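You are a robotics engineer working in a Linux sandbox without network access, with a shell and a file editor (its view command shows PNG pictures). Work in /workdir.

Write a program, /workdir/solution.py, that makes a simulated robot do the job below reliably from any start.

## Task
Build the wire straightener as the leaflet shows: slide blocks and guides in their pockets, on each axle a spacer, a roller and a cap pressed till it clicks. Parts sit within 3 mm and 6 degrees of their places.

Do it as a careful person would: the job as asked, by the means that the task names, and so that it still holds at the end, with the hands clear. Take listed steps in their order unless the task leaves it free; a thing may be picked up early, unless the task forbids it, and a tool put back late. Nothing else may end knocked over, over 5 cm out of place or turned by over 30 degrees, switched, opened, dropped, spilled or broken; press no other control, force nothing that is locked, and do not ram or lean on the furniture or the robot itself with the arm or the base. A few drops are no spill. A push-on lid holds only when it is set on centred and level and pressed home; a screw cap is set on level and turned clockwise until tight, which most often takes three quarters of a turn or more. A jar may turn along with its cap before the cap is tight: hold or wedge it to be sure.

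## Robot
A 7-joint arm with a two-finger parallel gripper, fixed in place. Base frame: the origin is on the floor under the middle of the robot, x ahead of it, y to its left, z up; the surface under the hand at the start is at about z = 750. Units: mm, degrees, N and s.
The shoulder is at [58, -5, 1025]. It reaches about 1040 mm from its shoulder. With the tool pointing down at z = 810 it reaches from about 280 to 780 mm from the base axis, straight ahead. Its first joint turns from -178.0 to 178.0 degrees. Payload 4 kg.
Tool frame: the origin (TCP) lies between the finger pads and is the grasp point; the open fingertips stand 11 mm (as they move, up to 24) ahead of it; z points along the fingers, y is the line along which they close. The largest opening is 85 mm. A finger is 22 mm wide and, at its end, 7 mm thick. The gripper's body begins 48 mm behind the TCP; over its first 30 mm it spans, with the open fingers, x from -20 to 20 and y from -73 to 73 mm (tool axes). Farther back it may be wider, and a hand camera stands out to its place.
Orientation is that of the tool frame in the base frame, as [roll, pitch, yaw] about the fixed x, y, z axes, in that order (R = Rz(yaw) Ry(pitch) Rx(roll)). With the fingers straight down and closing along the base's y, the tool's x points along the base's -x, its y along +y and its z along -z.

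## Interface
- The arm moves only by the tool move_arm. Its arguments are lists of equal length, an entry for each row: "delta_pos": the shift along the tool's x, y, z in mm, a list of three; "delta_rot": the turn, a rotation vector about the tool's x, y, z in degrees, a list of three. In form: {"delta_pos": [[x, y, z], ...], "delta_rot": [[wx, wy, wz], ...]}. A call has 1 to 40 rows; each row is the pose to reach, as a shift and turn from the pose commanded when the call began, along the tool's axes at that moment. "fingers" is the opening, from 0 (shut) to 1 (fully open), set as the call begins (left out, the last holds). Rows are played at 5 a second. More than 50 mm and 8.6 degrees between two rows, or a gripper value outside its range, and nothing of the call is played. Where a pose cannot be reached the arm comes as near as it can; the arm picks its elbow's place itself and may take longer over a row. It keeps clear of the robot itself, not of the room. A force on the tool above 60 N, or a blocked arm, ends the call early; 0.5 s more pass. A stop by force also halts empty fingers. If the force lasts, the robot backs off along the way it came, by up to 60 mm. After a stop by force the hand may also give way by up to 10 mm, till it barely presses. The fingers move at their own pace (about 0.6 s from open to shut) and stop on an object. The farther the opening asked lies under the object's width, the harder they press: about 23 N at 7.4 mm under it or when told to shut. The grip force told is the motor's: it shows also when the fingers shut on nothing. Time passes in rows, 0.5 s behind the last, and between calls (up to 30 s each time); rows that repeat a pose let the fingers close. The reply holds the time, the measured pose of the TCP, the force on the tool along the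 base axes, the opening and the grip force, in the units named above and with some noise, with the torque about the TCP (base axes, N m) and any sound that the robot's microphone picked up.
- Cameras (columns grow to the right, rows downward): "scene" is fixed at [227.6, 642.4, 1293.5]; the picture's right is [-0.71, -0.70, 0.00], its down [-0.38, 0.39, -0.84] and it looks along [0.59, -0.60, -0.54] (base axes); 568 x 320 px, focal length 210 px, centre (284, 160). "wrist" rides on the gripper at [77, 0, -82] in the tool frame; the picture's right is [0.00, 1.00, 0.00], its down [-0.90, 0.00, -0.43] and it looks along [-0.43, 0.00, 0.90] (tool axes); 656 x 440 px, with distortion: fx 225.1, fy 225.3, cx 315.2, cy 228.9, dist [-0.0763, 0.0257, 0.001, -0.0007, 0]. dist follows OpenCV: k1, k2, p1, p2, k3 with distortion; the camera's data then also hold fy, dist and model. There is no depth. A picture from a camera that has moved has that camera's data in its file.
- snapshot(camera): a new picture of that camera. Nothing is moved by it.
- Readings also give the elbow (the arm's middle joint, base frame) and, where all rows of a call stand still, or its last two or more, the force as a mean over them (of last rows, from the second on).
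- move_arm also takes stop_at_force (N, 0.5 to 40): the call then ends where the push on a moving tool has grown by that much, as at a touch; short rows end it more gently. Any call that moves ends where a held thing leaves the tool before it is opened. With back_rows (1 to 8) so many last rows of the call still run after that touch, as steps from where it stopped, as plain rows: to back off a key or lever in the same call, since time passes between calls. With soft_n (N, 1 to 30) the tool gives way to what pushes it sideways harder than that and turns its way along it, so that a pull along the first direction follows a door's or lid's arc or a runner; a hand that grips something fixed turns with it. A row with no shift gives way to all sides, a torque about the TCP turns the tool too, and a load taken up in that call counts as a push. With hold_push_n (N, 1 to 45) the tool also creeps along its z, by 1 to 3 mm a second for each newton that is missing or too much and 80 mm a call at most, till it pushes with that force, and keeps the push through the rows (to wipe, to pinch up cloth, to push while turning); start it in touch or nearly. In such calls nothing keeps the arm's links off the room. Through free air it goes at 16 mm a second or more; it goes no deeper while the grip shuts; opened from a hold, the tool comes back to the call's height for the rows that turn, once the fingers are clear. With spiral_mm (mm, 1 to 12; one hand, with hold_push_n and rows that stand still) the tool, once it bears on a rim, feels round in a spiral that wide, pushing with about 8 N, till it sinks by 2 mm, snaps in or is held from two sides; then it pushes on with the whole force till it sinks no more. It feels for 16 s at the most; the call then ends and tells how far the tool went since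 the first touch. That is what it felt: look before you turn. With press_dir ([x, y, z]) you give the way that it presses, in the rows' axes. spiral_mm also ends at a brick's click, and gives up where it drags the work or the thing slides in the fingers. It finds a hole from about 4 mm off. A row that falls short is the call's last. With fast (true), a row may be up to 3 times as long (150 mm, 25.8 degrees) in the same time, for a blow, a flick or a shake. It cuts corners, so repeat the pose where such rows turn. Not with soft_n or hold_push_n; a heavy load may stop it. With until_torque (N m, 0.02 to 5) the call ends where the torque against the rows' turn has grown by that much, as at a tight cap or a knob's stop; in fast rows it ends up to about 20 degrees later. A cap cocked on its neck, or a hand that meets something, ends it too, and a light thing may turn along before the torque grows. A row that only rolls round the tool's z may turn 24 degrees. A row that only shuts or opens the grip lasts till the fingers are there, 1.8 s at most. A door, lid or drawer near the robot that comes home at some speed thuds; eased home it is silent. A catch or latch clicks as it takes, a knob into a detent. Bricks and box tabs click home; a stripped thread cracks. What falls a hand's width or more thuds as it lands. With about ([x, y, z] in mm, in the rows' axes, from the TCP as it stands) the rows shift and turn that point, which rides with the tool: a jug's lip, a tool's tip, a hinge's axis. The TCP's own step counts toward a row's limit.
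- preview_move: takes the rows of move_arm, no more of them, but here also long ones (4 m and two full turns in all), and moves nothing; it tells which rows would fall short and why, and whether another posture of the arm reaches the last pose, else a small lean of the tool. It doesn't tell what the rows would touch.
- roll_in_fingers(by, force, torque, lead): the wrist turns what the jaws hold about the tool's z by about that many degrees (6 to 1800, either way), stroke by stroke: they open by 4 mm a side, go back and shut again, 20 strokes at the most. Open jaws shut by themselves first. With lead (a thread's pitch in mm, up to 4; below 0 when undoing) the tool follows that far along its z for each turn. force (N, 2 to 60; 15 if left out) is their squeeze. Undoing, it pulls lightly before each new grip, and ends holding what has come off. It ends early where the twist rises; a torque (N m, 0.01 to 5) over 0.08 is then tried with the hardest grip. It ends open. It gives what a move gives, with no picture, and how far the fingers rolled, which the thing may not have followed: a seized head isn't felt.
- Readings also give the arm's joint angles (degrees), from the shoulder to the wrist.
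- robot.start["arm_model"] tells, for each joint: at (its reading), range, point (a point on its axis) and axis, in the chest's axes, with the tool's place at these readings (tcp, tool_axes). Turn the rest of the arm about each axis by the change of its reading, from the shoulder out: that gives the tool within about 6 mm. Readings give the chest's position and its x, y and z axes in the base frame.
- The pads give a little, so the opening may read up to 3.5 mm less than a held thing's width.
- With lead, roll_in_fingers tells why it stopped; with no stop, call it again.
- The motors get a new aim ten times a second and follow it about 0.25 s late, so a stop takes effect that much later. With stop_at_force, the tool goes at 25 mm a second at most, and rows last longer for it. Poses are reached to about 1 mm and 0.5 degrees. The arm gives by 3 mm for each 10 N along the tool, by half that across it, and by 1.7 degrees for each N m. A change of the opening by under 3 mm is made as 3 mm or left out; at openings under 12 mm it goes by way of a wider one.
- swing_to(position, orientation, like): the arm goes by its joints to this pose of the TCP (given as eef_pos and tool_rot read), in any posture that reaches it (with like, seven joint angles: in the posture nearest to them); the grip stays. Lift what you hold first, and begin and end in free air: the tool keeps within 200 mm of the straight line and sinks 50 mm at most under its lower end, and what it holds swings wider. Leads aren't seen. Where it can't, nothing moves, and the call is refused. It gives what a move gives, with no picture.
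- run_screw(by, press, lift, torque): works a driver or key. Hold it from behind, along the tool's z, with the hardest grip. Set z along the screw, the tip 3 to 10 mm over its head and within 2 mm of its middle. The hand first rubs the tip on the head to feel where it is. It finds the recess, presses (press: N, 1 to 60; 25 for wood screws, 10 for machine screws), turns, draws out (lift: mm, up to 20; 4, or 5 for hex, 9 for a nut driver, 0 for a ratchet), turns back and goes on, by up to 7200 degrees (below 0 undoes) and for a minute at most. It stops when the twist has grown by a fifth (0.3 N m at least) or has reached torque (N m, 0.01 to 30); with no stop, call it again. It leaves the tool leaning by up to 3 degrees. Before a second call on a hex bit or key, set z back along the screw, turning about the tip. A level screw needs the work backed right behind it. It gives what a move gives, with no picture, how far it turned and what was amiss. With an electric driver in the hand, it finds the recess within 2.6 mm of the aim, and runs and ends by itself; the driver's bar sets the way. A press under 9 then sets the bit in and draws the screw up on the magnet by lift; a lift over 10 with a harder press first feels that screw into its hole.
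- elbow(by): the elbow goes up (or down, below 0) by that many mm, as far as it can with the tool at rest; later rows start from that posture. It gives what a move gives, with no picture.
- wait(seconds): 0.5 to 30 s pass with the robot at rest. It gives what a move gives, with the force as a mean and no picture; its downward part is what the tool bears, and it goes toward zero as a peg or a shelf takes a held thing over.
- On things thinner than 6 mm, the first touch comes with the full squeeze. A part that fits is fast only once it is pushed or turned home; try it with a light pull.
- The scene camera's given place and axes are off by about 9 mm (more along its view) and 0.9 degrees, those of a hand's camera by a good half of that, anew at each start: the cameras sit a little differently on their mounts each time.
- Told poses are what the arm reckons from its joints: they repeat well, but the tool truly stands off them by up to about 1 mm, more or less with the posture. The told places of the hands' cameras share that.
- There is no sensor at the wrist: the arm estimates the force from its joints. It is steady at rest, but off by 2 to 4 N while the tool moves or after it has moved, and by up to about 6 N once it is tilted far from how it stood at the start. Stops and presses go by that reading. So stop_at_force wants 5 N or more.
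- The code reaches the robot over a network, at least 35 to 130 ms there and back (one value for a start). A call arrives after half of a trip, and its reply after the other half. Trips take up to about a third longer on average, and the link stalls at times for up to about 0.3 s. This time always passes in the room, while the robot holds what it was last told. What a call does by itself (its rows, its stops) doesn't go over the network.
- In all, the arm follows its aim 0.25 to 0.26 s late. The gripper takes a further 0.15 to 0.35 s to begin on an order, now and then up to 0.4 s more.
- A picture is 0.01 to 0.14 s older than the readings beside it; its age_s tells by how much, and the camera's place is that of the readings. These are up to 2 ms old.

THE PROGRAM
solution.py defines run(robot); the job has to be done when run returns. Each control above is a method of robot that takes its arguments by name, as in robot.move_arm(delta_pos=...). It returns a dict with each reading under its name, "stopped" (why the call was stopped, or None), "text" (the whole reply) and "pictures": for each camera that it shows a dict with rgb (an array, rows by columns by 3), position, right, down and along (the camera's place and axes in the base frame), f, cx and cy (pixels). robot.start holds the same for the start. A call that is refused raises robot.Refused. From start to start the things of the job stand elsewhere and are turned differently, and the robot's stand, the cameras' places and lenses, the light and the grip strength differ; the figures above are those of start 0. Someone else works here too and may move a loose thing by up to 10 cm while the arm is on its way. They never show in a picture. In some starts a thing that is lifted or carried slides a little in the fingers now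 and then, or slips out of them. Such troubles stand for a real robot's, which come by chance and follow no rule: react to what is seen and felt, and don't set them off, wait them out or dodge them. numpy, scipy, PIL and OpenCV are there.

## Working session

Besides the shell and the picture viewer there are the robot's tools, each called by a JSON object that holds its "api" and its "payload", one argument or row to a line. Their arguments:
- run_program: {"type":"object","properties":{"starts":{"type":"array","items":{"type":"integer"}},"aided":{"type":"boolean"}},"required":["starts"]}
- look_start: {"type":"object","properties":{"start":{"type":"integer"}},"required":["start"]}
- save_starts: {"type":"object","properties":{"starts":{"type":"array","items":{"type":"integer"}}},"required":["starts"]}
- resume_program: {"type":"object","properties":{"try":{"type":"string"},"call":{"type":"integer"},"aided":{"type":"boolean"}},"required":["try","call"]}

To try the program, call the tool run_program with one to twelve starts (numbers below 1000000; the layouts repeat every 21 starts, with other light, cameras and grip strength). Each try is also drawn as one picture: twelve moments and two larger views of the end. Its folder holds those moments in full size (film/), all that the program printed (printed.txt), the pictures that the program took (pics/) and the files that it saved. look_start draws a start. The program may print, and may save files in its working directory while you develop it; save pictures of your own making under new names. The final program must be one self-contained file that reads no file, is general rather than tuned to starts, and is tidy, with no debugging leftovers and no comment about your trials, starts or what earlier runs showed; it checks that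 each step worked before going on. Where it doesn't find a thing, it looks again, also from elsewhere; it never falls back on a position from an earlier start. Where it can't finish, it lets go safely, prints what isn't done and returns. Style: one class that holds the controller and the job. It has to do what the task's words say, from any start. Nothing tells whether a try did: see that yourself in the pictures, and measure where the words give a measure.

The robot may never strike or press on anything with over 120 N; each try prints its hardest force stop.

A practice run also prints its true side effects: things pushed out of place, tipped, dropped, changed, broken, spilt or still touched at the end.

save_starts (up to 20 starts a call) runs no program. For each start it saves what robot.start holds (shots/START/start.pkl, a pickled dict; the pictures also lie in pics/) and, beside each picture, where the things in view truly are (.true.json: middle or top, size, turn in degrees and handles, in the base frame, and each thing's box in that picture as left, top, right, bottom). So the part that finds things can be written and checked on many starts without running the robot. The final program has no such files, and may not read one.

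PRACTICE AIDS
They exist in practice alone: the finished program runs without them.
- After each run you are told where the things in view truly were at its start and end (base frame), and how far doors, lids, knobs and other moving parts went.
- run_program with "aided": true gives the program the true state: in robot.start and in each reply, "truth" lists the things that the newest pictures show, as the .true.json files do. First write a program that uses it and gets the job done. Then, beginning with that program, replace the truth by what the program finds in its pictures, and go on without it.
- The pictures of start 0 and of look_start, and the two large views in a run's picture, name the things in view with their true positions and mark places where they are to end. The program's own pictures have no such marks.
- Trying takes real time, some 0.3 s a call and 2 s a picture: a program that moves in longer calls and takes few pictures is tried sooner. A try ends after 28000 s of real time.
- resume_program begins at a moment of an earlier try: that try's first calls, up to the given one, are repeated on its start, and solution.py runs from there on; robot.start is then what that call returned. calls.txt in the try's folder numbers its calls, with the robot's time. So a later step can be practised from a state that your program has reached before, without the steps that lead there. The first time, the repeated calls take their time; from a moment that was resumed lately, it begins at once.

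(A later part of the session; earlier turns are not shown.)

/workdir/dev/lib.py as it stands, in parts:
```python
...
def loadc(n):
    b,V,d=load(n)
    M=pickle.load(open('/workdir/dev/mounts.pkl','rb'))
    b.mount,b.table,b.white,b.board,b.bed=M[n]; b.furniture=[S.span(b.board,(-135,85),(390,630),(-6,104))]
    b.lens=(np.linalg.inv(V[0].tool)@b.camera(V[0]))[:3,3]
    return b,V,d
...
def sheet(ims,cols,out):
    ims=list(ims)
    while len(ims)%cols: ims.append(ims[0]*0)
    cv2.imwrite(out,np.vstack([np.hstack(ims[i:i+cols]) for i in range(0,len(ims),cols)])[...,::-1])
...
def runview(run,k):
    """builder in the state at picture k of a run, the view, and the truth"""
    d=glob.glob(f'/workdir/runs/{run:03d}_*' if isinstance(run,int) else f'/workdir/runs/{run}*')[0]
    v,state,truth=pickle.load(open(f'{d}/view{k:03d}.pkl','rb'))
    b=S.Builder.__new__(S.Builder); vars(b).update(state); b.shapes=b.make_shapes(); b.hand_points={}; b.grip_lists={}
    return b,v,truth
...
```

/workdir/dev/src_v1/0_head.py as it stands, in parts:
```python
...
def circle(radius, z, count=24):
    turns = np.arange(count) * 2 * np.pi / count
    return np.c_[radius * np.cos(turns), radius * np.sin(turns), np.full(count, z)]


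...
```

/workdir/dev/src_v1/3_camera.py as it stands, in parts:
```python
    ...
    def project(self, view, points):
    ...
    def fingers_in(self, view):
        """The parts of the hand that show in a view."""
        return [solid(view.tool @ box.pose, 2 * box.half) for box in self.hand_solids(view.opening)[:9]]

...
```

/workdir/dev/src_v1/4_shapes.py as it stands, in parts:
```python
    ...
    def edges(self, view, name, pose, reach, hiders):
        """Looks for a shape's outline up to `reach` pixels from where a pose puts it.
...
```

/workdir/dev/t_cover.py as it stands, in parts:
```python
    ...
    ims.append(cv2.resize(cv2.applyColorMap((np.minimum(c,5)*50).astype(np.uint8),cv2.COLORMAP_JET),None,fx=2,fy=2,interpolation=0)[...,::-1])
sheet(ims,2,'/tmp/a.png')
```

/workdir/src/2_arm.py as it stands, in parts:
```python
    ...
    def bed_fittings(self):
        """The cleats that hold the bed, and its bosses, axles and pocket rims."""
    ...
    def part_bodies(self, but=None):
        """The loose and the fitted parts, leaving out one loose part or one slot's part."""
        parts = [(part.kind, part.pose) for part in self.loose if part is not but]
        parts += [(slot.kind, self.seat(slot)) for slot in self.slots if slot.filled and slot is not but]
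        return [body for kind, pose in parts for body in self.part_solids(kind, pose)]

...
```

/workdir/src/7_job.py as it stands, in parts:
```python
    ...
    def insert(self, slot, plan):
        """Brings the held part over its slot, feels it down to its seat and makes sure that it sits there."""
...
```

{"api": "run_program", "payload": {
  "starts": [15,2,7],
  "aided": true
}}

```text
start 15: the program ran to its end; ended at 1068 s after 670 calls; force stops 0; side effects: none; picture: runs/011_start15/film.png
truly, at the start (base frame, mm): blue slide block middle [544.0, 264.0, 786.0], turned 47.0 degrees; blue slide block middle [561.0, 169.0, 786.0], turned -79.0 degrees; yellow wire guide middle [629.0, -74.0, 784.0], turned 88.0 degrees; yellow wire guide middle [507.0, -16.0, 784.0], turned 37.0 degrees; grooved steel roller middle [598.0, 349.0, 768.0], turned -40.0 degrees; brass spacer middle [630.0, -278.0, 755.0], turned 160.0 degrees; grooved steel roller middle [794.0, 494.0, 756.0], turned -156.0 degrees; brass spacer middle [465.0, -231.0, 755.0], turned 63.0 degrees; grooved steel roller middle [468.0, 329.0, 768.0], turned 165.0 degrees; brass spacer middle [651.0, -138.0, 767.0], turned 71.0 degrees; grooved steel roller middle [581.0, 447.0, 768.0], turned 110.0 degrees; brass spacer middle [649.0, 56.0, 767.0], turned -176.0 degrees; grooved steel roller middle [487.0, 204.0, 768.0], turned -114.0 degrees; red axle cap middle [595.0, -70.0, 768.0], turned 26.0 degrees; red axle cap middle [646.0, -227.0, 756.0], turned -134.0 degrees; red axle cap middle [757.0, -266.0, 756.0], turned -180.0 degrees
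truly, at the end (base frame, mm): blue slide block middle [722.0, 97.0, 800.0], turned 90.0 degrees; blue slide block middle [722.0, 163.0, 800.0], turned -90.0 degrees; yellow wire guide middle [736.0, 18.0, 798.0], turned 90.0 degrees; yellow wire guide middle [736.0, 242.0, 798.0], turned 89.0 degrees; grooved steel roller middle [721.0, 163.0, 810.0], turned 2.0 degrees; grooved steel roller middle [721.0, 98.0, 810.0], turned -120.0 degrees; grooved steel roller middle [751.0, 196.0, 810.0], turned 171.0 degrees; grooved steel roller middle [751.0, 64.0, 810.0], turned 59.0 degrees; grooved steel roller middle [751.0, 130.0, 810.0], turned -98.0 degrees; red axle cap middle [750.0, 64.0, 823.0], turned 32.0 degrees; red axle cap middle [722.0, 97.0, 823.0], turned 38.0 degrees; red axle cap middle [722.0, 163.0, 823.0], turned -131.0 degrees; red axle cap middle [751.0, 196.0, 823.0], turned -75.0 degrees; red axle cap middle [750.0, 130.0, 823.0], turned 148.0 degrees; straightener bed middle [736.0, 130.0, 793.0], turned -90.0 degrees; straightener kit board middle [635.0, 130.0, 759.0], turned -90.0 degrees
camera calibrated on 3158 matches, to 0.22 mm
setback: the cap slipped out of the fingers
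setback: the cap isn't seen in its place
the straightener is built
sim 1068s calls 670 pics 125 real 956s

start 2: the program ran to its end; ended at 2978 s after 1880 calls; force stops 2, the hardest at 66 N; side effects: none; picture: runs/011_start2/film.png
truly, at the start (base frame, mm): blue slide block middle [553.0, 351.0, 786.0], turned 95.0 degrees; blue slide block middle [547.0, 114.0, 786.0], turned 171.0 degrees; yellow wire guide middle [592.0, -162.0, 761.0], turned 88.0 degrees; yellow wire guide middle [651.0, 272.0, 784.0], turned 125.0 degrees; brass spacer middle [710.0, 13.0, 767.0], turned 176.0 degrees; grooved steel roller middle [550.0, 420.0, 768.0], turned 124.0 degrees; brass spacer middle [461.0, 13.0, 767.0], turned 96.0 degrees; grooved steel roller middle [762.0, 372.0, 768.0], turned -113.0 degrees; brass spacer middle [463.0, 188.0, 767.0], turned 93.0 degrees; grooved steel roller middle [548.0, 491.0, 768.0], turned 104.0 degrees; brass spacer middle [809.0, -204.0, 755.0], turned 79.0 degrees; grooved steel roller middle [472.0, 233.0, 768.0], turned -110.0 degrees; brass spacer middle [501.0, -96.0, 767.0], turned 15.0 degrees; grooved steel roller middle [492.0, 377.0, 768.0], turned 86.0 degrees; red axle cap middle [623.0, -237.0, 756.0], turned -74.0 degrees; red axle cap middle [784.0, -84.0, 768.0], turned -118.0 degrees
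truly, at the end (base frame, mm): blue slide block middle [721.0, 148.0, 800.0], turned 90.0 degrees; blue slide block middle [722.0, 215.0, 800.0], turned 90.0 degrees; yellow wire guide middle [736.0, 69.0, 798.0], turned 91.0 degrees; yellow wire guide middle [737.0, 293.0, 798.0], turned -91.0 degrees; brass spacer middle [776.0, 120.0, 781.0], turned -12.0 degrees; grooved steel roller middle [750.0, 181.0, 810.0], turned 84.0 degrees; brass spacer middle [773.0, 254.0, 781.0], turned 159.0 degrees; grooved steel roller middle [722.0, 215.0, 800.0], turned -62.0 degrees; grooved steel roller middle [750.0, 115.0, 800.0], turned 65.0 degrees; brass spacer middle [767.0, 228.0, 781.0], turned -56.0 degrees; grooved steel roller middle [751.0, 247.0, 800.0], turned -146.0 degrees; brass spacer middle [733.0, 150.0, 803.0], turned -75.0 degrees; grooved steel roller middle [491.0, 377.0, 768.0], turned 100.0 degrees; red axle cap middle [750.0, 115.0, 823.0], turned -15.0 degrees; red axle cap middle [722.0, 215.0, 823.0], turned 53.0 degrees; red axle cap middle [751.0, 247.0, 824.0], turned 50.0 degrees
camera calibrated on 2600 matches, to 0.15 mm
setback: the block isn't where it was
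setback: the spacer isn't seen in its place
setback: the spacer isn't seen in its place
setback: the spacer isn't seen in its place
setback: no spacer can be found
setback: a swing was cut short: the force on the tool passed its limit at 66 N (the readings are from after the stop); the commanded pose is now the measured one
setback: no spacer can be found
setback: no spacer can be found
setback: no spacer can be found
setback: no spacer can be found
setback: no spacer can be found
setback: the roller slipped out of the fingers
setback: there is no way there
setback: there is no way there
setback: a swing was cut short: the held thing left the tool; the commanded pose is now the measured one
setback: the cap won't go in
setback: the cap won't go in
setback: the cap won't go in
setback: the cap won't go in
setback: a swing was cut short: the force on the tool passed its limit at 60 N (the readings are from after the stop); the commanded pose is now the measured one
setback: the cap won't go in
setback: the guide slipped out of the fingers
setback: the guide won't go in
not done: the spacer at [-14.0, -33.0], the roller at [-14.0, -33.0], the cap at [-14.0, -33.0]
sim 2978s calls 1880 pics 333 real 3307s

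start 7: the program ran to its end; ended at 362 s after 400 calls; force stops 0; side effects: none; picture: runs/011_start7/film.png
truly, at the start (base frame, mm): blue slide block middle [550.0, 347.0, 786.0], turned -71.0 degrees; blue slide block middle [538.0, 202.0, 786.0], turned -24.0 degrees; yellow wire guide middle [498.0, 80.0, 784.0], turned -174.0 degrees; yellow wire guide middle [691.0, -267.0, 772.0], turned -4.0 degrees; brass spacer middle [482.0, -130.0, 767.0], turned -140.0 degrees; grooved steel roller middle [645.0, 225.0, 768.0], turned 177.0 degrees; brass spacer middle [730.0, -260.0, 759.0], turned 176.0 degrees; grooved steel roller middle [653.0, 297.0, 768.0], turned 39.0 degrees; brass spacer middle [604.0, -292.0, 755.0], turned 156.0 degrees; grooved steel roller middle [468.0, 147.0, 768.0], turned -38.0 degrees; grooved steel roller middle [571.0, 267.0, 768.0], turned 11.0 degrees; brass spacer middle [547.0, 24.0, 767.0], turned 132.0 degrees; grooved steel roller middle [570.0, 147.0, 768.0], turned 180.0 degrees; red axle cap middle [605.0, -70.0, 768.0], turned -56.0 degrees; red axle cap middle [462.0, -2.0, 768.0], turned 127.0 degrees; red axle cap middle [516.0, -195.0, 768.0], turned 64.0 degrees
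truly, at the end (base frame, mm): blue slide block middle [550.0, 347.0, 786.0], turned -71.0 degrees; blue slide block middle [538.0, 202.0, 786.0], turned -24.0 degrees; yellow wire guide middle [498.0, 80.0, 784.0], turned -174.0 degrees; yellow wire guide middle [691.0, -267.0, 772.0], turned -4.0 degrees; grooved steel roller middle [645.0, 225.0, 768.0], turned 177.0 degrees; brass spacer middle [730.0, -260.0, 759.0], turned 176.0 degrees; grooved steel roller middle [653.0, 297.0, 768.0], turned 39.0 degrees; brass spacer middle [604.0, -292.0, 755.0], turned 156.0 degrees; grooved steel roller middle [468.0, 147.0, 768.0], turned -38.0 degrees; brass spacer middle [819.0, -26.0, 759.0], turned 79.0 degrees; grooved steel roller middle [571.0, 267.0, 768.0], turned 11.0 degrees; brass spacer middle [547.0, 24.0, 767.0], turned 132.0 degrees; grooved steel roller middle [570.0, 147.0, 768.0], turned 180.0 degrees; red axle cap middle [605.0, -70.0, 768.0], turned -56.0 degrees; red axle cap middle [462.0, -2.0, 768.0], turned 127.0 degrees; red axle cap middle [516.0, -195.0, 768.0], turned 64.0 degrees
setback: the kit board can't be found
setback: the kit board can't be found
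setback: the kit board can't be found
setback: the kit board can't be found
setback: the kit board can't be found
setback: the kit board can't be found
setback: the kit board can't be found
setback: the kit board can't be found
setback: the kit board can't be found
setback: the kit board can't be found
setback: the kit board can't be found
setback: the kit board can't be found
setback: the kit board can't be found
setback: the kit board can't be found
setback: the kit board can't be found
setback: the kit board can't be found
setback: the kit board can't be found
setback: the kit board can't be found
setback: the kit board can't be found
setback: the kit board can't be found
setback: the kit board can't be found
setback: the kit board can't be found
setback: the kit board can't be found
setback: the kit board can't be found
setback: the kit board can't be found
setback: the kit board can't be found
setback: the kit board can't be found
setback: the kit board can't be found
setback: the kit board can't be found
setback: the kit board can't be found
setback: the kit board can't be found
setback: the kit board can't be found
setback: the kit board can't be found
setback: the kit board can't be found
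setback: the kit board can't be found
setback: the kit board can't be found
setback: the kit board can't be found
setback: the kit board can't be found
setback: the kit board can't be found
setback: the kit board can't be found
not done: the block at [-14.0, 33.0], the block at [-14.0, -33.0], the spacer at [14.0, 66.0], the spacer at [14.0, 0.0], the spacer at [14.0, -66.0], the spacer at [-14.0, 33.0], the spacer at [-14.0, -33.0], the roller at [14.0, 66.0], the roller at [14.0, 0.0], the roller at [14.0, -66.0], the roller at [-14.0, 33.0], the roller at [-14.0, -33.0], the cap at [14.0, 66.0], the cap at [14.0, 0.0], the cap at [14.0, -66.0], the cap at [-14.0, 33.0], the cap at [-14.0, -33.0], the guide at [0.0, 112.0], the guide at [0.0, -112.0]
sim 362s calls 400 pics 200 real 381s
```

```bash
cd /workdir && cat > dev/lg.sh <<'E'
#!/bin/bash
# usage: lg.sh run from to [m]   (sim seconds; m = with moves)
f=$(ls -d /workdir/runs/$1*)/log.txt
awk -v a=$2 -v b=$3 '/^ *[0-9]+\.[0-9] r/{t=$1} t>=a && t<=b' $f | if [ -z "$4" ]; then grep -v "move_arm"; else cat; fi | grep -v "^.*p[0-9]* *{kind=.*score\|> aim\|> plan_f\|> insert\|> pick\|! step\|! recover\|> note_s" | sed 's/ r[0-9]* #/ #/; s/stop_at_force/sf/; s/move_arm //; s/ examined=[A-Za-z]*//; s/ filled=False//; s/ presses=0//; s/^ *//; s/  */ /g; s/stopped in row.*force on the tool.*/STOP/' | cut -c1-${W:-190}
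E
chmod +x dev/lg.sh; dev/lg.sh 011_start2 0 480 | sed 's/plan_fitting {start=\(<[^z]*\).*width/plan \1 width/' | head -90
```

```text
0.0 #0 p0 > survey 
39.2 #32 p16 fit board n15 d[11.6 4.9 -0.5] r[-0. -0.1 0. ] m0.10
39.2 #32 p16 fit bed n15 d[ 1.8 -0.3 -0.6] r[-0.1 0.7 -0. ] m0.18
39.2 #32 p16 > step [{kind=block at=[-14. 33.] tries=0}]
39.2 #32 p16 < plan <[545.8 114.3 771.7]  width=26.00 extras=[14, 14]
61.2 #35 p17 fit block n1 d[ 0.4 0.1 -0.1] r[-0. -0. -0.3] m0.22
75.0 #42 p18 fit block n1 d[-0.6 0. 0.4] r[-0. -0. -0.] m0.43
75.0 #42 p18 fit bed n1 d[2.4 0.3 0.4] r[-0.1 -0. -0.1] m0.52
75.0 #42 p18 < aim <[723.1 214. 785.6] z[ 1 0 100] yaw-90>
79.9 #47 p19 fit block n1 d[ 0.1 0. -0. ] r[ 0. -0. -0.] m0.43
79.9 #47 p19 fit bed n1 d[1.9 0.5 0.5] r[-0.2 0. -0.2] m0.47
79.9 #47 p19 < aim <[722.7 214.3 785.7] z[ 1 1 100] yaw-90>
113.9 #77 p20 fit block n1 d[ 0.1 0.2 -0. ] r[0. 0. 0.] m0.45
113.9 #77 p20 fit bed n1 d[1.1 0.1 0.2] r[ 0.2 -0.1 -0.7] m0.36
113.9 #77 p20 < aim <[722.1 213.9 785.5] z[ 1 0 100] yaw-91>
133.4 #92 p21 fit bed n1 d[ 0.8 -0.1 0.4] r[ 0.1 0.1 -0.2] m0.44
133.4 #92 p21 fit block n1 d[-2.4 0.3 0.1] r[-0. -0. -0.5] m0.30
133.4 #92 p21 > step [{kind=block at=[-14. -33.] tries=0}]
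133.4 #92 p21 < plan <[551.8 351.7 771.6]  width=26.00 extras=[14, 1
138.0 #96 p22 fit block n1 d[0. 0. 0.] r[0. 0. 0.] m1.00
138.0 #96 p22 ! pick: the block isn't where it was
138.0 #96 p22 > recover 
139.8 #97 p22 > search [[551.8 351.7 771.6]]
150.6 #103 p25 > step [{kind=block at=[-14. -33.] tries=1}]
150.6 #103 p25 < plan <[510.7 318.7 771.7]  width=26.00 extras=[14, 
157.2 #106 p26 fit block n1 d[ 0.3 -0.1 -0.2] r[-0. 0. 0.9] m0.14
170.1 #114 p27 fit block n1 d[ 0.2 -0.1 -0.1] r[-0. -0. -0.] m0.43
170.1 #114 p27 fit bed n1 d[0.8 0.5 0.4] r[-0.4 -0. 0.7] m0.32
170.1 #114 p27 < aim <[721.8 148.2 785.9] z[ 1 1 100] yaw-89>
175.0 #119 p28 fit block n1 d[ 0. -0. 0.] r[ 0. -0. 0.] m0.39
175.0 #119 p28 fit bed n1 d[1. 0.1 0.5] r[-0.1 -0. 0.7] m0.41
175.0 #119 p28 < aim <[722.1 147.6 785.9] z[ 1 0 100] yaw-89>
205.6 #145 p29 fit block n1 d[ 0. -0.1 -0. ] r[ 0. -0. 0.] m0.47
205.6 #145 p29 fit block n1 d[4.2 0.1 0.9] r[ 0. -4.4 0.1] m0.38
205.6 #145 p29 fit block n1 d[3.4 0.1 5. ] r[ 0. -1.3 0. ] m0.39
205.6 #145 p29 fit block n1 d[-1.2 -0.3 2.6] r[ 0. -2.5 0. ] m0.50
205.6 #145 p29 fit block n1 d[3. 0.1 3.5] r[0. 0.7 0.1] m0.37
205.6 #145 p29 fit block n1 d[-0.3 0.1 5.5] r[ 0. -4.3 0. ] m0.42
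205.6 #145 p29 fit block n1 d[-1.8 0.2 8.3] r[ 0.1 -0.6 0. ] m0.33
205.6 #145 p29 fit block n1 d[0.1 0. 4.4] r[ 0. 8. -0.] m0.36
205.6 #145 p29 fit block n1 d[-3.8 0.1 5.4] r[ 0. -7.4 0.1] m0.49
205.6 #145 p29 fit block n1 d[-5.2 0.1 8.6] r[ 0. -1.6 0. ] m0.45
205.6 #145 p29 fit bed n1 d[1.2 0.5 0.2] r[-0.2 -0.1 0.6] m0.42
205.6 #145 p29 < aim <[722.2 148.1 785.7] z[ 1 1 100] yaw-89>
227.5 #162 p30 fit bed n1 d[0.9 0.5 0.2] r[-0.3 0. 0.5] m0.41
227.5 #162 p30 fit block n1 d[-1.8 -0.1 0.1] r[ 0. 0. -0.2] m0.30
227.5 #162 p30 > step [{kind=spacer at=[14. 66.] tries=0}]
227.5 #162 p30 < plan <[459.6 13.9 768. ]  width=18.00 extras=[14, 14
235.4 #166 p31 fit spacer n1 d[0.5 0. 0. ] r[ 0. -0. 0.] m0.13
249.3 #174 p32 fit spacer n1 d[-1.3 0.2 0.5] r[-0. 0. 0.] m0.12
249.3 #174 p32 fit bed n1 d[ 3.3 -0.2 -0. ] r[ 0.1 -0.1 0.1] m0.42
249.3 #174 p32 < aim <[752. 246.5 798.9] z[ 1 0 100] yaw-70>
256.0 #180 p33 fit spacer n1 d[-1.2 -0. 0.5] r[-0. 0. 0.] m0.20
256.0 #180 p33 fit bed n1 d[ 3.5 -0. 0. ] r[ 0. -0.1 0.1] m0.43
256.0 #180 p33 < aim <[752.2 246.7 799. ] z[ 1 0 100] yaw-70>
275.0 #188 p34 fit bed n1 d[ 3.8 -0. 0. ] r[ 0. -0. 0.2] m0.39
275.0 #188 p34 fit spacer n1 d[ 2. -1.3 -0. ] r[ 0. -0. -0.] m0.47
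275.0 #188 p34 > step [{kind=spacer at=[14. 0.] tries=0}]
275.0 #188 p34 < plan <[499.8 -95.4 767.8]  width=18.00 extras=[14, 
281.2 #192 p35 fit spacer n1 d[ 0.5 -0.3 -0.1] r[0. 0. 0.] m0.19
295.7 #200 p36 fit spacer n1 d[-1. -0.1 0.5] r[-0. 0. -0.] m0.29
295.7 #200 p36 fit bed n1 d[ 2.5 -0.3 0.2] r[ 0. -0. 0.3] m0.41
295.7 #200 p36 < aim <[751.3 180.5 799.2] z[ 1 0 100] yaw-90>
315.3 #209 p37 fit bed n1 d[ 1.3 -0.2 0.2] r[0. 0.1 1. ] m0.37
315.3 #209 p37 fit spacer n1 d[0. 0. 0.] r[0. 0. 0.] m1.00
315.3 #209 p37 ! insert: the spacer isn't seen in its place
315.3 #209 p37 > recover 
316.8 #210 p37 > inspect 
335.9 #217 p40 fit bed n3 d[-0.1 -0.7 -0.2] r[ 0.2 0. -0. ] m0.27
335.9 #217 p40 fit spacer n3 d[0. 0. 0.] r[0. 0. 0.] m1.00
335.9 #217 p40 fit spacer n3 d[0. 0. 0.] r[0. 0. 0.] m1.00
335.9 #217 p40 fit spacer n3 d[0. 0. 0.] r[0. 0. 0.] m1.00
335.9 #217 p40 fit spacer n3 d[0. 0. 0.] r[0. 0. 0.] m1.00
335.9 #217 p40 > search [[748.8 180.7 799. ]]
343.6 #223 p43 > step [{kind=spacer at=[14. 0.] tries=1}]
343.6 #223 p43 < plan <[461.4 189. 768. ]  width=18.00 extras=[14, 1
348.8 #226 p44 fit spacer n1 d[ 0.5 0. -0. ] r[-0. 0. -0.] m0.22
362.7 #235 p45 fit spacer n1 d[-0.6 0. 0.4] r[-0. -0. -0.] m0.19
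362.7 #235 p45 fit bed n1 d[ 2.7 -0.1 0.2] r[-0. -0.1 -0. ] m0.35
362.7 #235 p45 < aim <[751.5 180.6 799.2] z[ 1 0 100] yaw-90>
377.0 #242 p46 fit bed n1 d[3.2 0. 0.2] r[ 0. -0. 0.2] m0.49
377.0 #242 p46 fit spacer n1 d[-3.5 0.3 0.1] r[ 0. -0. -0.] m0.32
377.0 #242 p46 > step [{kind=spacer at=[ 14. -66.] tries=0}]
377.0 #242 p46 < plan <[708.8 13.8 768. ]  width=18.00 extras=[14, 14
384.3 #248 p47 fit spacer n1 d[ 0.2 -0.1 -0. ] r[ 0. -0. 0.] m0.09
393.9 #255 p48 fit spacer n1 d[-0.1 -0.3 0. ] r[-0. 0. -0.] m0.22
393.9 #255 p48 fit bed n1 d[ 2. -0.2 0.1] r[0. 0.1 1.3] m0.27
393.9 #255 p48 < aim <[752.3 114.8 799.1] z[ 1 0 100] yaw-89>
413.8 #264 p49 fit bed n1 d[1.6 0. 0. ] r[-0. 0.1 1. ] m0.31
413.8 #264 p49 fit spacer n1 d[ 2.2 -1.6 -0. ] r[ 0. -0. -0.] m0.48
```

```bash
cd /workdir && dev/lg.sh 011_start2 295.7 315.3 m | head -20; dev/lg.sh 011_start2 249 275 m | head -24; export OMP_NUM_THREADS=1; cat > /tmp/dbg.py <<'E'
import sys; sys.path.insert(0,'/workdir/dev')
from lib import *
ims=[]
for k in (18,32,36,37):
    b,v,T=runview('011_start2',k)
    hid=b.bed_fittings()+b.part_bodies()+b.fingers_in(v)
    im=cv2.resize(v.rgb,None,fx=1.2,fy=1.2).copy()
    a,ac,off,clear,px=b.edges(v,'bed',b.bed,7,hid)
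    for p,q,c in zip(b.project(v,a)*1.2,b.project(v,a+ac*off[:,None])*1.2,clear):
        if c>.3: cv2.line(im,tuple(p.round().astype(int)),tuple(q.round().astype(int)),(255,0,255),1)
        cv2.circle(im,tuple(p.round().astype(int)),1,(0,255,0) if c>.5 else (255,0,0),-1)
    ims.append(im[:400]); print(b.bed[:3,3],b.table,b.white,[t['centre'] for t in T if 'bed' in t['name']])
sheet(ims,2,'/tmp/a.png')
E
python /tmp/dbg.py
```

```text
295.7 #200 p36 fit spacer n1 d[-1. -0.1 0.5] r[-0. 0. -0.] m0.29
295.7 #200 p36 fit bed n1 d[ 2.5 -0.3 0.2] r[ 0. -0. 0.3] m0.41
295.7 #200 p36 < aim <[751.3 180.5 799.2] z[ 1 0 100] yaw-90>
#201 [2.3 0. 2.9] {'sf': 8} -> [750. 179.9 856.6] F[-0.1 -1. -0.9] w18.0 
#202 [1.2 0.1 0.7] {'sf': 8} -> [751.5 179.4 855.6] F[-0.4 -0.4 -0.7] w18.0 
#203 [-6. -0.2 37. ] {'sf': 8} -> [753.1 180.1 846.3] F[ 0.3 -0.9 -0.9] w17.7 STOP
#204 [-5. -0.1 29.4] {'sf': 14} -> [753.9 180.1 844.1] F[ 0.9 -1.3 -0.4] w17.1 STOP
#205 [-5.1 0.2 29.2] {'sf': 20} -> [757.2 180.2 820.1] F[3. 0.3 4. ] w17.1 
#206 [ 0.5 -0. -2.6] {} -> [757.2 180.1 820.2] F[4.7 0.6 0.5] w17.1 
#207 [0. 0. 0.] {'fingers': 0.3764705882352941} -> [757.3 180.2 820.2] F[-1.3 -0.5 -1.7] w32.5 
#208 [ 8.7 -0.3 -47.3] {} -> [754.2 180.2 864.6] F[-1. -0.7 -1. ] w32.5 
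315.3 #209 p37 fit bed n1 d[ 1.3 -0.2 0.2] r[0. 0.1 1. ] m0.37
315.3 #209 p37 fit spacer n1 d[0. 0. 0.] r[0. 0. 0.] m1.00
315.3 #209 p37 ! insert: the spacer isn't seen in its place
315.3 #209 p37 > recover 
#210 [ 6. -0.1 -35.4] {} -> [754. 180.1 900.7] F[-0.2 -2.2 -0.7] w32.5 
249.3 #174 p32 fit spacer n1 d[-1.3 0.2 0.5] r[-0. 0. 0.] m0.12
249.3 #174 p32 fit bed n1 d[ 3.3 -0.2 -0. ] r[ 0.1 -0.1 0.1] m0.42
249.3 #174 p32 < aim <[752. 246.5 798.9] z[ 1 0 100] yaw-70>
#175 [2.9 1.4 4.1] {'sf': 8} -> [752.7 246.5 856.3] F[-1.7 -0.4 0.8] w18.0 
#176 [0.1 0.6 0.1] {'sf': 8} -> [752.9 245.4 855.8] F[-1.5 0.4 0.8] w18.0 
#177 [-9.2 -0.1 36.4] {'sf': 8} -> [756.1 247.1 848. ] F[-1.5 -0.1 0.2] w17.7 STOP
#178 [ 2.1 0. -7.9] {} -> [756.5 247.2 856.5] F[-1.4 -0.4 -1. ] w17.7 
#179 [-5.6 -1.4 -4.2] {'sf': 10} -> [749.6 246.4 858.9] F[-0.8 -0.4 -0.3] w17.7 
256.0 #180 p33 fit spacer n1 d[-1.2 -0. 0.5] r[-0. 0. 0.] m0.20
256.0 #180 p33 fit bed n1 d[ 3.5 -0. 0. ] r[ 0. -0.1 0.1] m0.43
256.0 #180 p33 < aim <[752.2 246.7 799. ] z[ 1 0 100] yaw-70>
#181 [3.5 1.8 4.1] {'sf': 8} -> [754.1 246.2 856.3] F[-1. 0.1 -0.6] w17.7 
#182 [-9.6 -0.2 37.3] {'sf': 8} -> [754.2 247.3 846.4] F[1.3 1.1 0.1] w17.1 STOP
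#183 [-7.6 -0.1 29.3] {'sf': 14} -> [754.8 248. 845.1] F[1.1 2.2 0.2] w17.1 STOP
#184 [-7.9 -0.1 30. ] {'sf': 20} -> [758.4 246.8 820.2] F[5.2 1.1 6. ] w17.1 
#185 [ 0.8 -0. -3. ] {} -> [758.4 246.8 820.2] F[7. 1.9 2.5] w17.1 
#186 [0. 0. 0.] {'fingers': 0.3764705882352941} -> [758.5 246.7 820.3] F[-0.3 -0.9 -0.3] w32.5 
#187 [ 12.5 -0. -46.3] {} -> [755.1 247.3 864.8] F[-0.9 -0.3 -1.1] w32.5 
275.0 #188 p34 fit bed n1 d[ 3.8 -0. 0. ] r[ 0. -0. 0.2] m0.39
275.0 #188 p34 fit spacer n1 d[ 2. -1.3 -0. ] r[ 0. -0. -0.] m0.47
275.0 #188 p34 > step [{kind=spacer at=[14. 0.] tries=0}]
275.0 #188 p34 < plan_fitting {start=<[499.8 -95.4 767.8] z[ 0 0 100] yaw-133> goal=<[748.8 180.7 799. ] z[ 1 0 100] yaw-90> tool=<[ 0.9 0. 22.2] z[-17 0 -98] yaw90> width=18.00 extras=[14, 
#189 [0. 0. 0.] {'fingers': 0.3764705882352941} -> [755. 247.2 864.6] F[-0.7 -0.5 -1.1] w32.5 
[734.39 180.65 762.15] 751.0746620575012 [0.98 1.01 1.09] [[735.0, 180.0, 793.0]]
[734.39 180.65 762.15] 751.0746620575012 [0.98 1.01 1.09] [[735.0, 180.0, 793.0]]
[734.39 180.65 762.15] 751.0746620575012 [0.98 1.01 1.09] [[735.0, 180.0, 793.0]]
[734.39 180.65 762.15] 751.0746620575012 [0.98 1.01 1.09] [[735.0, 180.0, 793.0]]
```

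View /tmp/a.png

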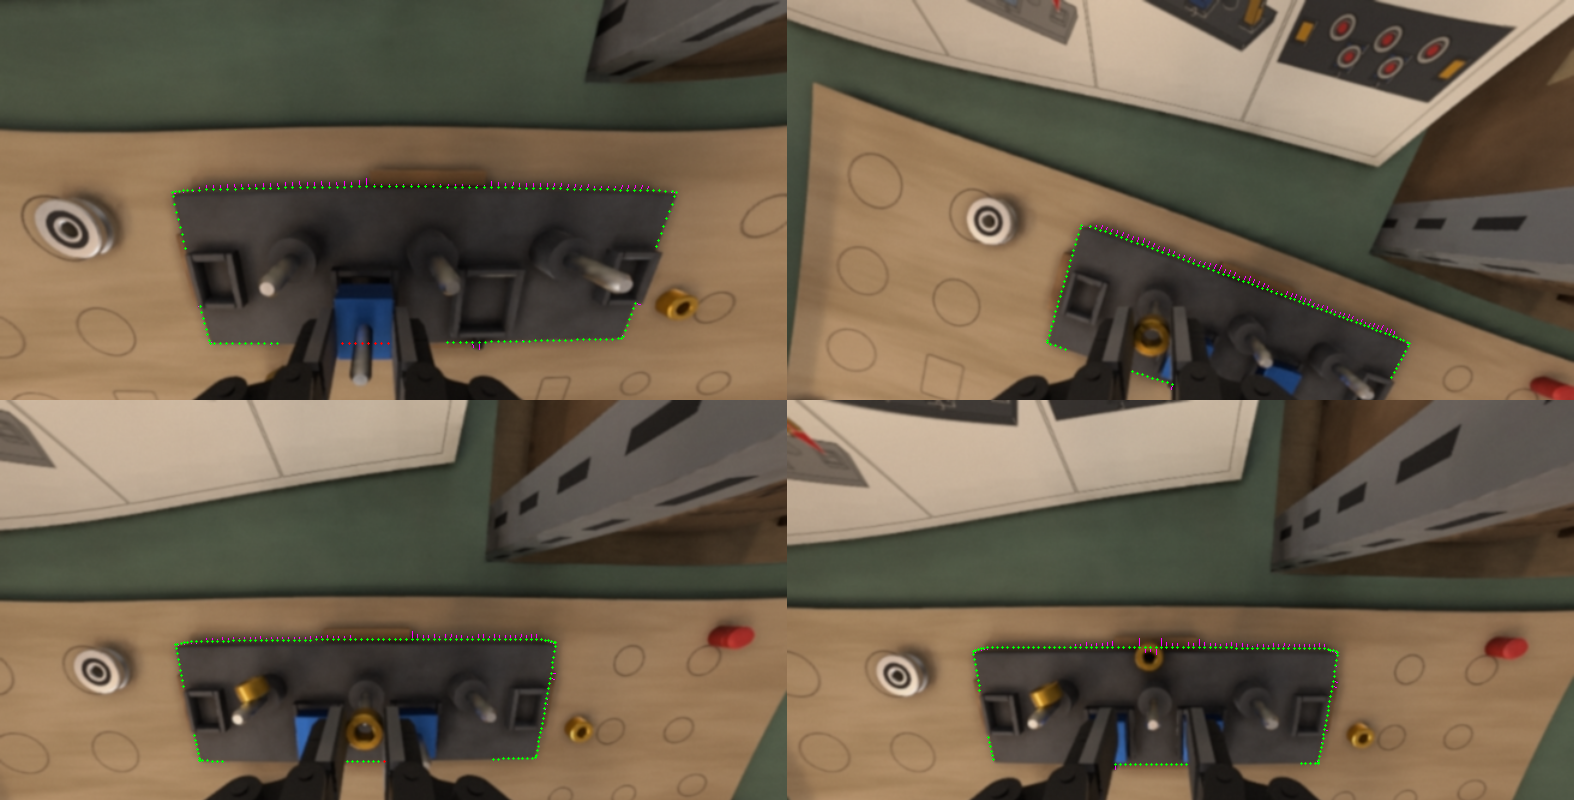

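```bash
cd /workdir && grep -n "^ *[0-9.]* r.*! " runs/011_start2/log.txt | grep -v "! step" | cut -c1-140; grep -n "passed its limit" runs/011_start2/log.txt | grep swing_to | cut -c1-330
```

```text
103: 138.0 r154 #96 p22   ! pick: the block isn't where it was
269: 315.3 r360 #209 p37   ! insert: the spacer isn't seen in its place
453: 558.7 r588 #342 p60   ! insert: the spacer isn't seen in its place
520: 675.3 r686 #399 p72   ! insert: the spacer isn't seen in its place
560: 779.1 r761 #457 p97  ! examine: a swing was cut short: the force on the tool passed its limit at 66 N (the readings are from after the 
709:1103.2 r1023 #668 p181   ! pick: the roller slipped out of the fingers
973:1382.3 r1373 #850 p201  ! press: there is no way there
978:1384.6 r1374 #852 p201  ! press: there is no way there
993:1399.8 r1387 #862 p202   ! insert: a swing was cut short: the held thing left the tool; the commanded pose is now the measured one
1200:1628.2 r1683 #1026 p217   ! insert: the cap won't go in
1304:1770.0 r1912 #1118 p227   ! insert: the cap won't go in
1408:1911.9 r2127 #1210 p239   ! insert: the cap won't go in
1516:2055.8 r2290 #1306 p251   ! insert: the cap won't go in
1541:2116.6 r2333 #1335 p260  ! examine: a swing was cut short: the force on the tool passed its limit at 60 N (the readings are from after 
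1625:2219.2 r2431 #1408 p266   ! insert: the cap won't go in
1752:2393.8 r2580 #1517 p280    ! aim: the guide slipped out of the fingers
1753:2393.8 r2580 #1517 p280   ! insert: the guide slipped out of the fingers
2012:2822.9 r3016 #1782 p316   ! insert: the guide won't go in
559:        #457 swing_to [0 0 0] {'position': [684.9196922446513, 72.5643795627434, 737.4694054925103], 'orientation': [-176.91091482340528, -15.65726291460419, 49.069673428286464], 'like': [-0.15502637233172484, 57.426933034475, -0.0, 76.01720410564945, -21.574454244535264, 40.595230770260166, 65.38851925831433]} -> [734.3  57
1540:        #1335 swing_to [0 0 0] {'position': [677.3745591731998, 88.25642868987649, 752.4128440483425], 'orientation': [171.17189475861912, -15.875211360026945, 103.28176546302679], 'like': [-0.4150764473850452, 57.11656726019707, 8.420824995370905e-17, 73.96050093002282, -24.3502579569382, 46.4744469469882, 118.991417768549
```

```bash
cd /workdir && grep -n "^ *[0-9.]* r.*! " runs/011_start15/log.txt | grep -v "! step" | cut -c1-140; grep "> plan_staging\|< plan_staging" runs/011_start15/log.txt | cut -c1-260
```

```text
546: 660.6 r632 #431 p76   ! pick: the cap slipped out of the fingers
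592: 721.8 r681 #463 p85   ! insert: the cap isn't seen in its place
 592.5 r584 #399 p71  > plan_staging [{kind=cap pose=<[ 644.2 -226.5  756.6] z[   0    0 -100] yaw91> score=0.68 tilt=0 examined=True misfit=0.06 sure=True}]
 592.5 r585 #399 p71  < plan_staging {start=<[ 644.2 -226.5  756.6] z[   0    0 -100] yaw-19> goal=<[558.  160.7 770.2] z[-17  96 -21] yaw-170> tool=<[-17.    0.  -16.7] z[87  0 50] yaw90> width=16.00 extras=[14, 14] cost=5.49 tilt=120}
 646.0 r620 #422 p75  > plan_staging [{kind=cap pose=<[557.5 158.9 769.7] z[-17  98   0] yaw-170> score=0.66 tilt=90 examined=True misfit=0.10 sure=True}]
 646.0 r622 #422 p75  < plan_staging {start=<[557.5 158.9 769.7] z[-17  98   0] yaw-170> goal=<[528.  235.7 769.1] z[-20   7  98] yaw-110> tool=<[-18.2   0.   17. ] z[ 64   0 -77] yaw90> width=16.00 extras=[14, 14] cost=4.33 tilt=40}
 794.5 r729 #501 p99  > plan_staging [{kind=cap pose=<[816.  284.2 757.9] z[97 24  0] yaw104> score=0.59 tilt=90 examined=True misfit=0.14 sure=False}]
 794.5 r730 #501 p99  < plan_staging {start=<[816.  284.2 757.9] z[97 24  0] yaw104> goal=<[558.  160.7 769.3] z[ 50 -87   0] yaw30> tool=<[-23.2   0.   -0.9] z[91  0 42] yaw90> width=16.00 extras=[14, 14] cost=5.49 tilt=115}
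 870.0 r788 #538 p108  > plan_staging [{kind=cap pose=<[557.8 160.  769.7] z[-48  88   0] yaw-151> score=0.66 tilt=90 examined=True misfit=0.12 sure=True}]
 870.0 r791 #538 p108  < plan_staging {start=<[557.8 160.  769.7] z[-48  88   0] yaw-151> goal=<[528.  235.7 769.1] z[-20   7  98] yaw-110> tool=<[-18.2   0.   17. ] z[ 64   0 -77] yaw90> width=16.00 extras=[14, 14] cost=4.36 tilt=40}
```

```bash
cd /workdir && W=230 dev/lg.sh 011_start15 646 660.6 m | tail -14; W=230 dev/lg.sh 011_start15 672 722 m | tail -34
```

```text
646.0 #422 p75 < examine {kind=cap pose=<[557.5 158.9 769.7] z[-17 98 0] yaw-170> score=0.66 tilt=90 misfit=0.10 sure=True}
646.0 #422 p75 > plan_staging [{kind=cap pose=<[557.5 158.9 769.7] z[-17 98 0] yaw-170> score=0.66 tilt=90 misfit=0.10 sure=True}]
646.0 #422 p75 < plan_staging {start=<[557.5 158.9 769.7] z[-17 98 0] yaw-170> goal=<[528. 235.7 769.1] z[-20 7 98] yaw-110> tool=<[-18.2 0. 17. ] z[ 64 0 -77] yaw90> width=16.00 extras=[14, 14] cost=4.33 tilt=40}
#423 [0. 0. 0.] {'fingers': 0.35294117647058826} -> [594.6 169.1 849.1] F[-3. 0.8 0.9] w29.5 
653.1 #426 p76 fit cap n1 d[-0.2 -0.4 -0.1] r[-0. -0. 0.1] m0.10
#427 [-19.5 0.5 16.1] {'sf': 10} -> [554.2 175.3 807.6] F[-2.3 -0.4 2.2] w29.5 
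#428 [-15.1 0.1 12.7] {'sf': 8} -> [554.2 176.1 787.7] F[-3.1 -0.8 2.2] w29.5 
#429 [0.6 0.3 0.6] {'sf': 8} -> [553.9 175. 787.8] F[-2.7 0.1 1.5] w29.5 
#430 [0. 0. 0.] {'fingers': 0.0} -> [554. 175.1 787.9] F[-2. 0.5 1.2] w16.1 
#431 [ 34.2 -0.2 -28.8] {} -> [553.3 175.2 833.3] F[-4.6 -0.4 1.5] w0.0 stopped in row 4: the held thing left the tool; the commanded pose is 
660.6 #431 p76 ! pick: the cap slipped out of the fingers
660.6 #431 p76 > recover 
#432 [0. 0. 0.] {'fingers': 0.0} -> [553.3 175.2 833.2] F[-5. -0.1 1.1] w0.0 
#433 [ 51. -0.1 -42.9] {} -> [553.2 175.2 899.8] F[-2.9 1.3 1. ] w0.0 
679.6 #439 p79 > examine [{kind=cap pose=<[555.6 156.7 769.9] z[-97 -24 0] yaw104> score=0.64 tilt=90 misfit=0.25 sure=False}]
692.2 #445 p82 < examine {kind=cap pose=<[555.1 156.6 768.5] z[ 0 0 100] yaw90> score=0.68 tilt=0 misfit=0.38 sure=True}
692.2 #445 p82 < plan_fitting {start=<[555.1 156.6 768.5] z[ 0 0 100] yaw-100> goal=<[720.2 97.6 821.4] z[ 1 0 100] yaw-80> tool=<[ 1.8 0. 21. ] z[ -9 0 -100] yaw90> width=16.00 extras=[14, 14] cost=2.74 tilt=-5}
#446 [0. 0. 0.] {'fingers': 0.35294117647058826} -> [515.7 134. 844.3] F[-2.6 1.3 1. ] w30.0 
698.2 #448 p83 fit cap n1 d[-0.4 -0.1 -0. ] r[0. 0. 0.] m0.44
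#449 [-2.5 0.4 24.7] {'sf': 10} -> [552.6 156.9 809.5] F[-2.8 1.8 2.3] w30.0 
#450 [-1.6 0.3 20. ] {'sf': 8} -> [553.2 155.8 789.8] F[-1.3 1.1 4.2] w30.0 
#451 [-0.6 -0.6 0.3] {'sf': 8} -> [552.4 157.2 789.3] F[-1.9 0.2 2.5] w30.0 
#452 [0. 0. 0.] {'fingers': 0.0} -> [552.4 157.2 789.4] F[-2.2 1.7 3.7] w13.2 
#453 [ 3.8 0.1 -45.2] {} -> [552.5 156.6 834.7] F[-1.2 -1. 0.3] w13.2 
#455 [-2. -0.3 28.9] {'sf': 10} -> [717.9 96.9 858.8] F[0.2 0. 3. ] w13.2 
711.0 #456 p84 fit cap n1 d[ 1.9 0.4 -1.2] r[-0. -0. 0.] m0.46
711.0 #456 p84 fit cap n1 d[ 4.2 0.8 -3.3] r[-1.4 7.7 0. ] m0.40
711.0 #456 p84 fit cap n1 d[ 2.2 0.5 -1.3] r[ 0.4 -2.2 0. ] m0.41
711.0 #456 p84 fit cap n1 d[-0.3 0.4 0.6] r[ 1. -5.8 0. ] m0.34
711.0 #456 p84 fit cap n1 d[ 1.4 0.3 -1.9] r[-2.9 16.4 0. ] m0.39
711.0 #456 p84 fit cap n1 d[-1. -0.2 -0.1] r[-1.1 6.1 -0. ] m0.41
711.0 #456 p84 fit cap n1 d[-3.1 -0.5 1.8] r[ 0. -0.1 0. ] m0.39
711.0 #456 p84 fit cap n1 d[-1.4 -0.2 -0.2] r[-3.1 17.6 0. ] m0.44
711.0 #456 p84 fit cap n1 d[-3.9 -0.5 1.6] r[-2.2 12.7 0. ] m0.37
711.0 #456 p84 fit cap n1 d[0. 0. 0.] r[0. 0. 0.] m1.00
711.0 #456 p84 fit bed n1 d[0.6 0.2 0.3] r[ 0. -0.1 0. ] m0.33
711.0 #456 p84 < aim <[720.7 97.7 821.6] z[ 1 0 100] yaw-80>
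#457 [ 7.8 0.5 -5.6] {'sf': 8} -> [725.3 97.8 864.7] F[-2.1 -0.9 2.9] w13.2 
#458 [ 0.4 0.1 15.7] {'sf': 8} -> [726. 97.7 849.6] F[-2. 1. 5.] w13.2 
#459 [0.1 0. 2.3] {'sf': 14} -> [726.1 97.9 847.3] F[-1.3 2.1 2.4] w13.2 
#460 [0. 0. 2.] {'sf': 20} -> [725.5 97.8 845.4] F[-0.1 2.6 4.3] w13.2 
#461 [0. 0. 0.] {'fingers': 0.35294117647058826} -> [725.5 98.1 844.6] F[-2. 1.7 -0.8] w30.5 
#462 [ -1.4 -0.4 -45.9] {} -> [725.2 97.9 890.6] F[-1.1 0.2 3. ] w30.5 
721.8 #463 p85 fit bed n1 d[0.6 0.3 0.1] r[ 0.1 -0.1 0. ] m0.18
721.8 #463 p85 fit cap n1 d[0. 0. 0.] r[0. 0. 0.] m1.00
721.8 #463 p85 ! insert: the cap isn't seen in its place
721.8 #463 p85 > recover 
#464 [ -0.3 -0.1 -10.2] {} -> [725.3 97.9 900.7] F[-1.2 1.4 1.6] w30.5 
```

```bash
cd /workdir && W=230 dev/lg.sh 011_start2 1085 1103.2 m | tail -12; W=200 dev/lg.sh 011_start2 1365 1400 m | tail -32;  W=200 dev/lg.sh 011_start2 2370 2394 m | tail -16
```

```text
1090.8 #660 p180 < plan_fitting {start=<[490.4 377.8 768.8] z[ 0 0 100] yaw-66> goal=<[749. 180.7 810. ] z[ 1 0 100] yaw-80> tool=<[ 0.5 0. 19.9] z[-17 0 -98] yaw90> width=32.00 extras=[14, 14] cost=2.05 tilt=-10}
#661 [0. 0. 0.] {'fingers': 0.5411764705882353} -> [751.3 244.9 870.8] F[ 0.9 -0.3 -0.6] w46.5 
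1095.5 #663 p181 fit roller n1 d[ 0.4 -0.2 -0.2] r[ 0. -0. 0.1] m0.16
#664 [-3.9 0.8 25.3] {'sf': 10} -> [490.3 376.8 807.9] F[ 1.1 -1.1 -0.5] w46.5 
#665 [-3. 0.1 19.1] {'sf': 8} -> [491.5 376.6 789. ] F[ 1.3 -0.5 -1.1] w46.5 
#666 [-0.7 -0.5 0.4] {'sf': 8} -> [490.5 377.4 788.3] F[ 1.1 -0.6 -1. ] w46.5 
#667 [0. 0. 0.] {'fingers': 0.0} -> [490.5 377.1 788.8] F[ 0.9 -1. -0.9] w31.9 
#668 [ 7.9 0. -43.9] {} -> [490.5 376.9 833.4] F[-0.2 -0.1 -0.6] w21.1 stopped in row 4: the held thing left the tool; the commanded pose is 
1103.2 #668 p181 ! pick: the roller slipped out of the fingers
1103.2 #668 p181 > recover 
#669 [0. 0. 0.] {'fingers': 0.0} -> [490.4 376.8 833.3] F[-0.3 -0.2 -0.9] w0.0 
#670 [ 12. 0. -66.7] {} -> [490.8 376.9 901.6] F[ 0.5 -0.8 -1.6] w0.0 
1380.4 #849 p201 fit bed n1 d[ 4.1 0.8 -0. ] r[ 0. -0. -0.2] m0.36
1380.4 #849 p201 fit cap n1 d[-3.4 0.6 0. ] r[ 0. -0. -0.] m0.42
1380.4 #849 p201 > press 
#850 [0. 0. 0.] {'fingers': 0.0} -> [750.9 247.4 893. ] F[ 0.8 -0.7 -1.6] w0.0 
1382.3 #850 p201 ! press: there is no way there
1382.3 #850 p201 > recover 
#851 [ 2. -0. -7.8] {} -> [751.1 247.5 900.7] F[ 1.5 -0.8 -1.6] w0.0 
1383.2 #851 p201 > press 
#852 [0. 0. 0.] {'fingers': 0.0} -> [751. 247.4 900.7] F[ 1.6 -0.9 -1.6] w0.0 
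1384.6 #852 p201 ! press: there is no way there
1384.6 #852 p201 > recover 
#853 [-0. -0. 0.] {} -> [751. 247.4 900.7] F[ 1.6 -0.9 -1.7] w0.0 
1385.6 #853 p201 > step [{kind=cap at=[14. 0.] tries=0}]
1385.6 #853 p201 < plan_fitting {start=<[ 611.8 -109. 769.4] z[ 0 0 100] yaw-115> goal=<[749.1 180.7 822.5] z[ 1 0 100] yaw-80> tool=<[ 1.8 0. 21. ] z[ -9 0 -100] yaw90> width=16.00 extras=[14, 14] co
#854 [0. 0. 0.] {'fingers': 0.35294117647058826} -> [751. 247.4 900.7] F[ 1.5 -0.9 -1.5] w30.1 
1391.4 #857 p202 fit cap n1 d[ 0.5 -0.3 -0. ] r[ 0. 0. -0.] m0.03
#858 [-1.7 0.3 25.6] {'sf': 10} -> [ 610.2 -108.6 809.2] F[ 1. -1.6 -0.4] w30.1 
#859 [-1.3 0.4 18.8] {'sf': 8} -> [ 610.5 -109.5 790.7] F[ 0.1 -1.1 -0.8] w30.1 
#860 [0. 0. 0.] {'fingers': 0.0} -> [ 610.4 -109.5 790.6] F[ 0.2 -0.8 -1.4] w15.5 
#861 [ 3.9 -0.3 -44. ] {} -> [ 611. -109.7 834.9] F[-1.4 -1. -0.7] w15.5 
#862 swing_to [0 0 0] {'position': [726.1138040145921, 174.11890752792803, 933.7354458390396], 'orientation': [-179.96026113958277, -4.323857949673663, 10.014087835912367], 'like': [14.776386914571498
1399.8 #862 p202 ! insert: a swing was cut short: the held thing left the tool; the commanded pose is now the measured one
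1399.8 #862 p202 > recover 
#863 [0. 0. 0.] {'fingers': 0.0} -> [644.6 -75.5 848.8] F[-0.3 -0.6 0.2] w0.0 
#864 [ 4.6 -0.1 -52.1] {} -> [644. -75.6 901.2] F[ 1.4 0.3 -1.8] w0.0 
2376.2 #1506 p279 > step [{kind=guide at=[ 0. 112.] tries=0}]
2376.2 #1506 p279 < plan_fitting {start=<[650.4 273. 785.2] z[ 0 0 100] yaw-57> goal=<[734.8 292.7 798.5] z[ 1 0 100] yaw-90> tool=<[ 6.9 0. 25.7] z[-26 0 -97] yaw90> width=16.00 extras=[14, 14] cost=
#1507 [0. 0. 0.] {'fingers': 0.35294117647058826} -> [729.8 216.7 897.1] F[ 0. -0.6 -1.5] w30.1 
2381.2 #1509 p280 fit guide n1 d[ 0.5 0.2 -0.1] r[-0. 0. 1.1] m0.17
#1510 [-5.8 1.1 24.9] {'sf': 10} -> [645.9 269.1 830.7] F[ 0. -0.7 -1.1] w30.1 
#1511 [-5.6 0.5 19.1] {'sf': 8} -> [646. 267.7 810.7] F[ 1.6 0.4 -0.1] w30.1 
#1512 [ 0.3 -0.8 -0. ] {'sf': 8} -> [645.5 269.3 811. ] F[1.8 0.4 0.2] w30.1 
#1513 [-0.3 0.8 0.2] {'sf': 8} -> [645.9 267.8 810.7] F[ 1.8 1.1 -0.4] w30.1 
#1514 [0. 0. 0.] {'fingers': 0.0} -> [646. 268.3 810.9] F[0.9 0.6 1.3] w16.1 
#1515 [ 11.3 -0. -43.5] {} -> [646. 268.3 855.7] F[-0.3 1.4 -1.7] w16.1 
#1517 [-7.1 -0.2 29.3] {'sf': 10} -> [728.2 292. 851.4] F[1.8 0.5 0.1] w0.0 stopped in row 3: the held thing left the tool; the commanded pose is 
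2393.8 #1517 p280 ! aim: the guide slipped out of the fingers
2393.8 #1517 p280 ! insert: the guide slipped out of the fingers
2393.8 #1517 p280 > recover 
#1518 [0. 0. 0.] {'fingers': 0.0} -> [728.2 292. 851.5] F[1.6 0.4 0.5] w0.0 
#1519 [ 12.2 0.1 -48.1] {} -> [727.8 291.7 901.3] F[ 1.7 0.2 -1.6] w0.0 
```

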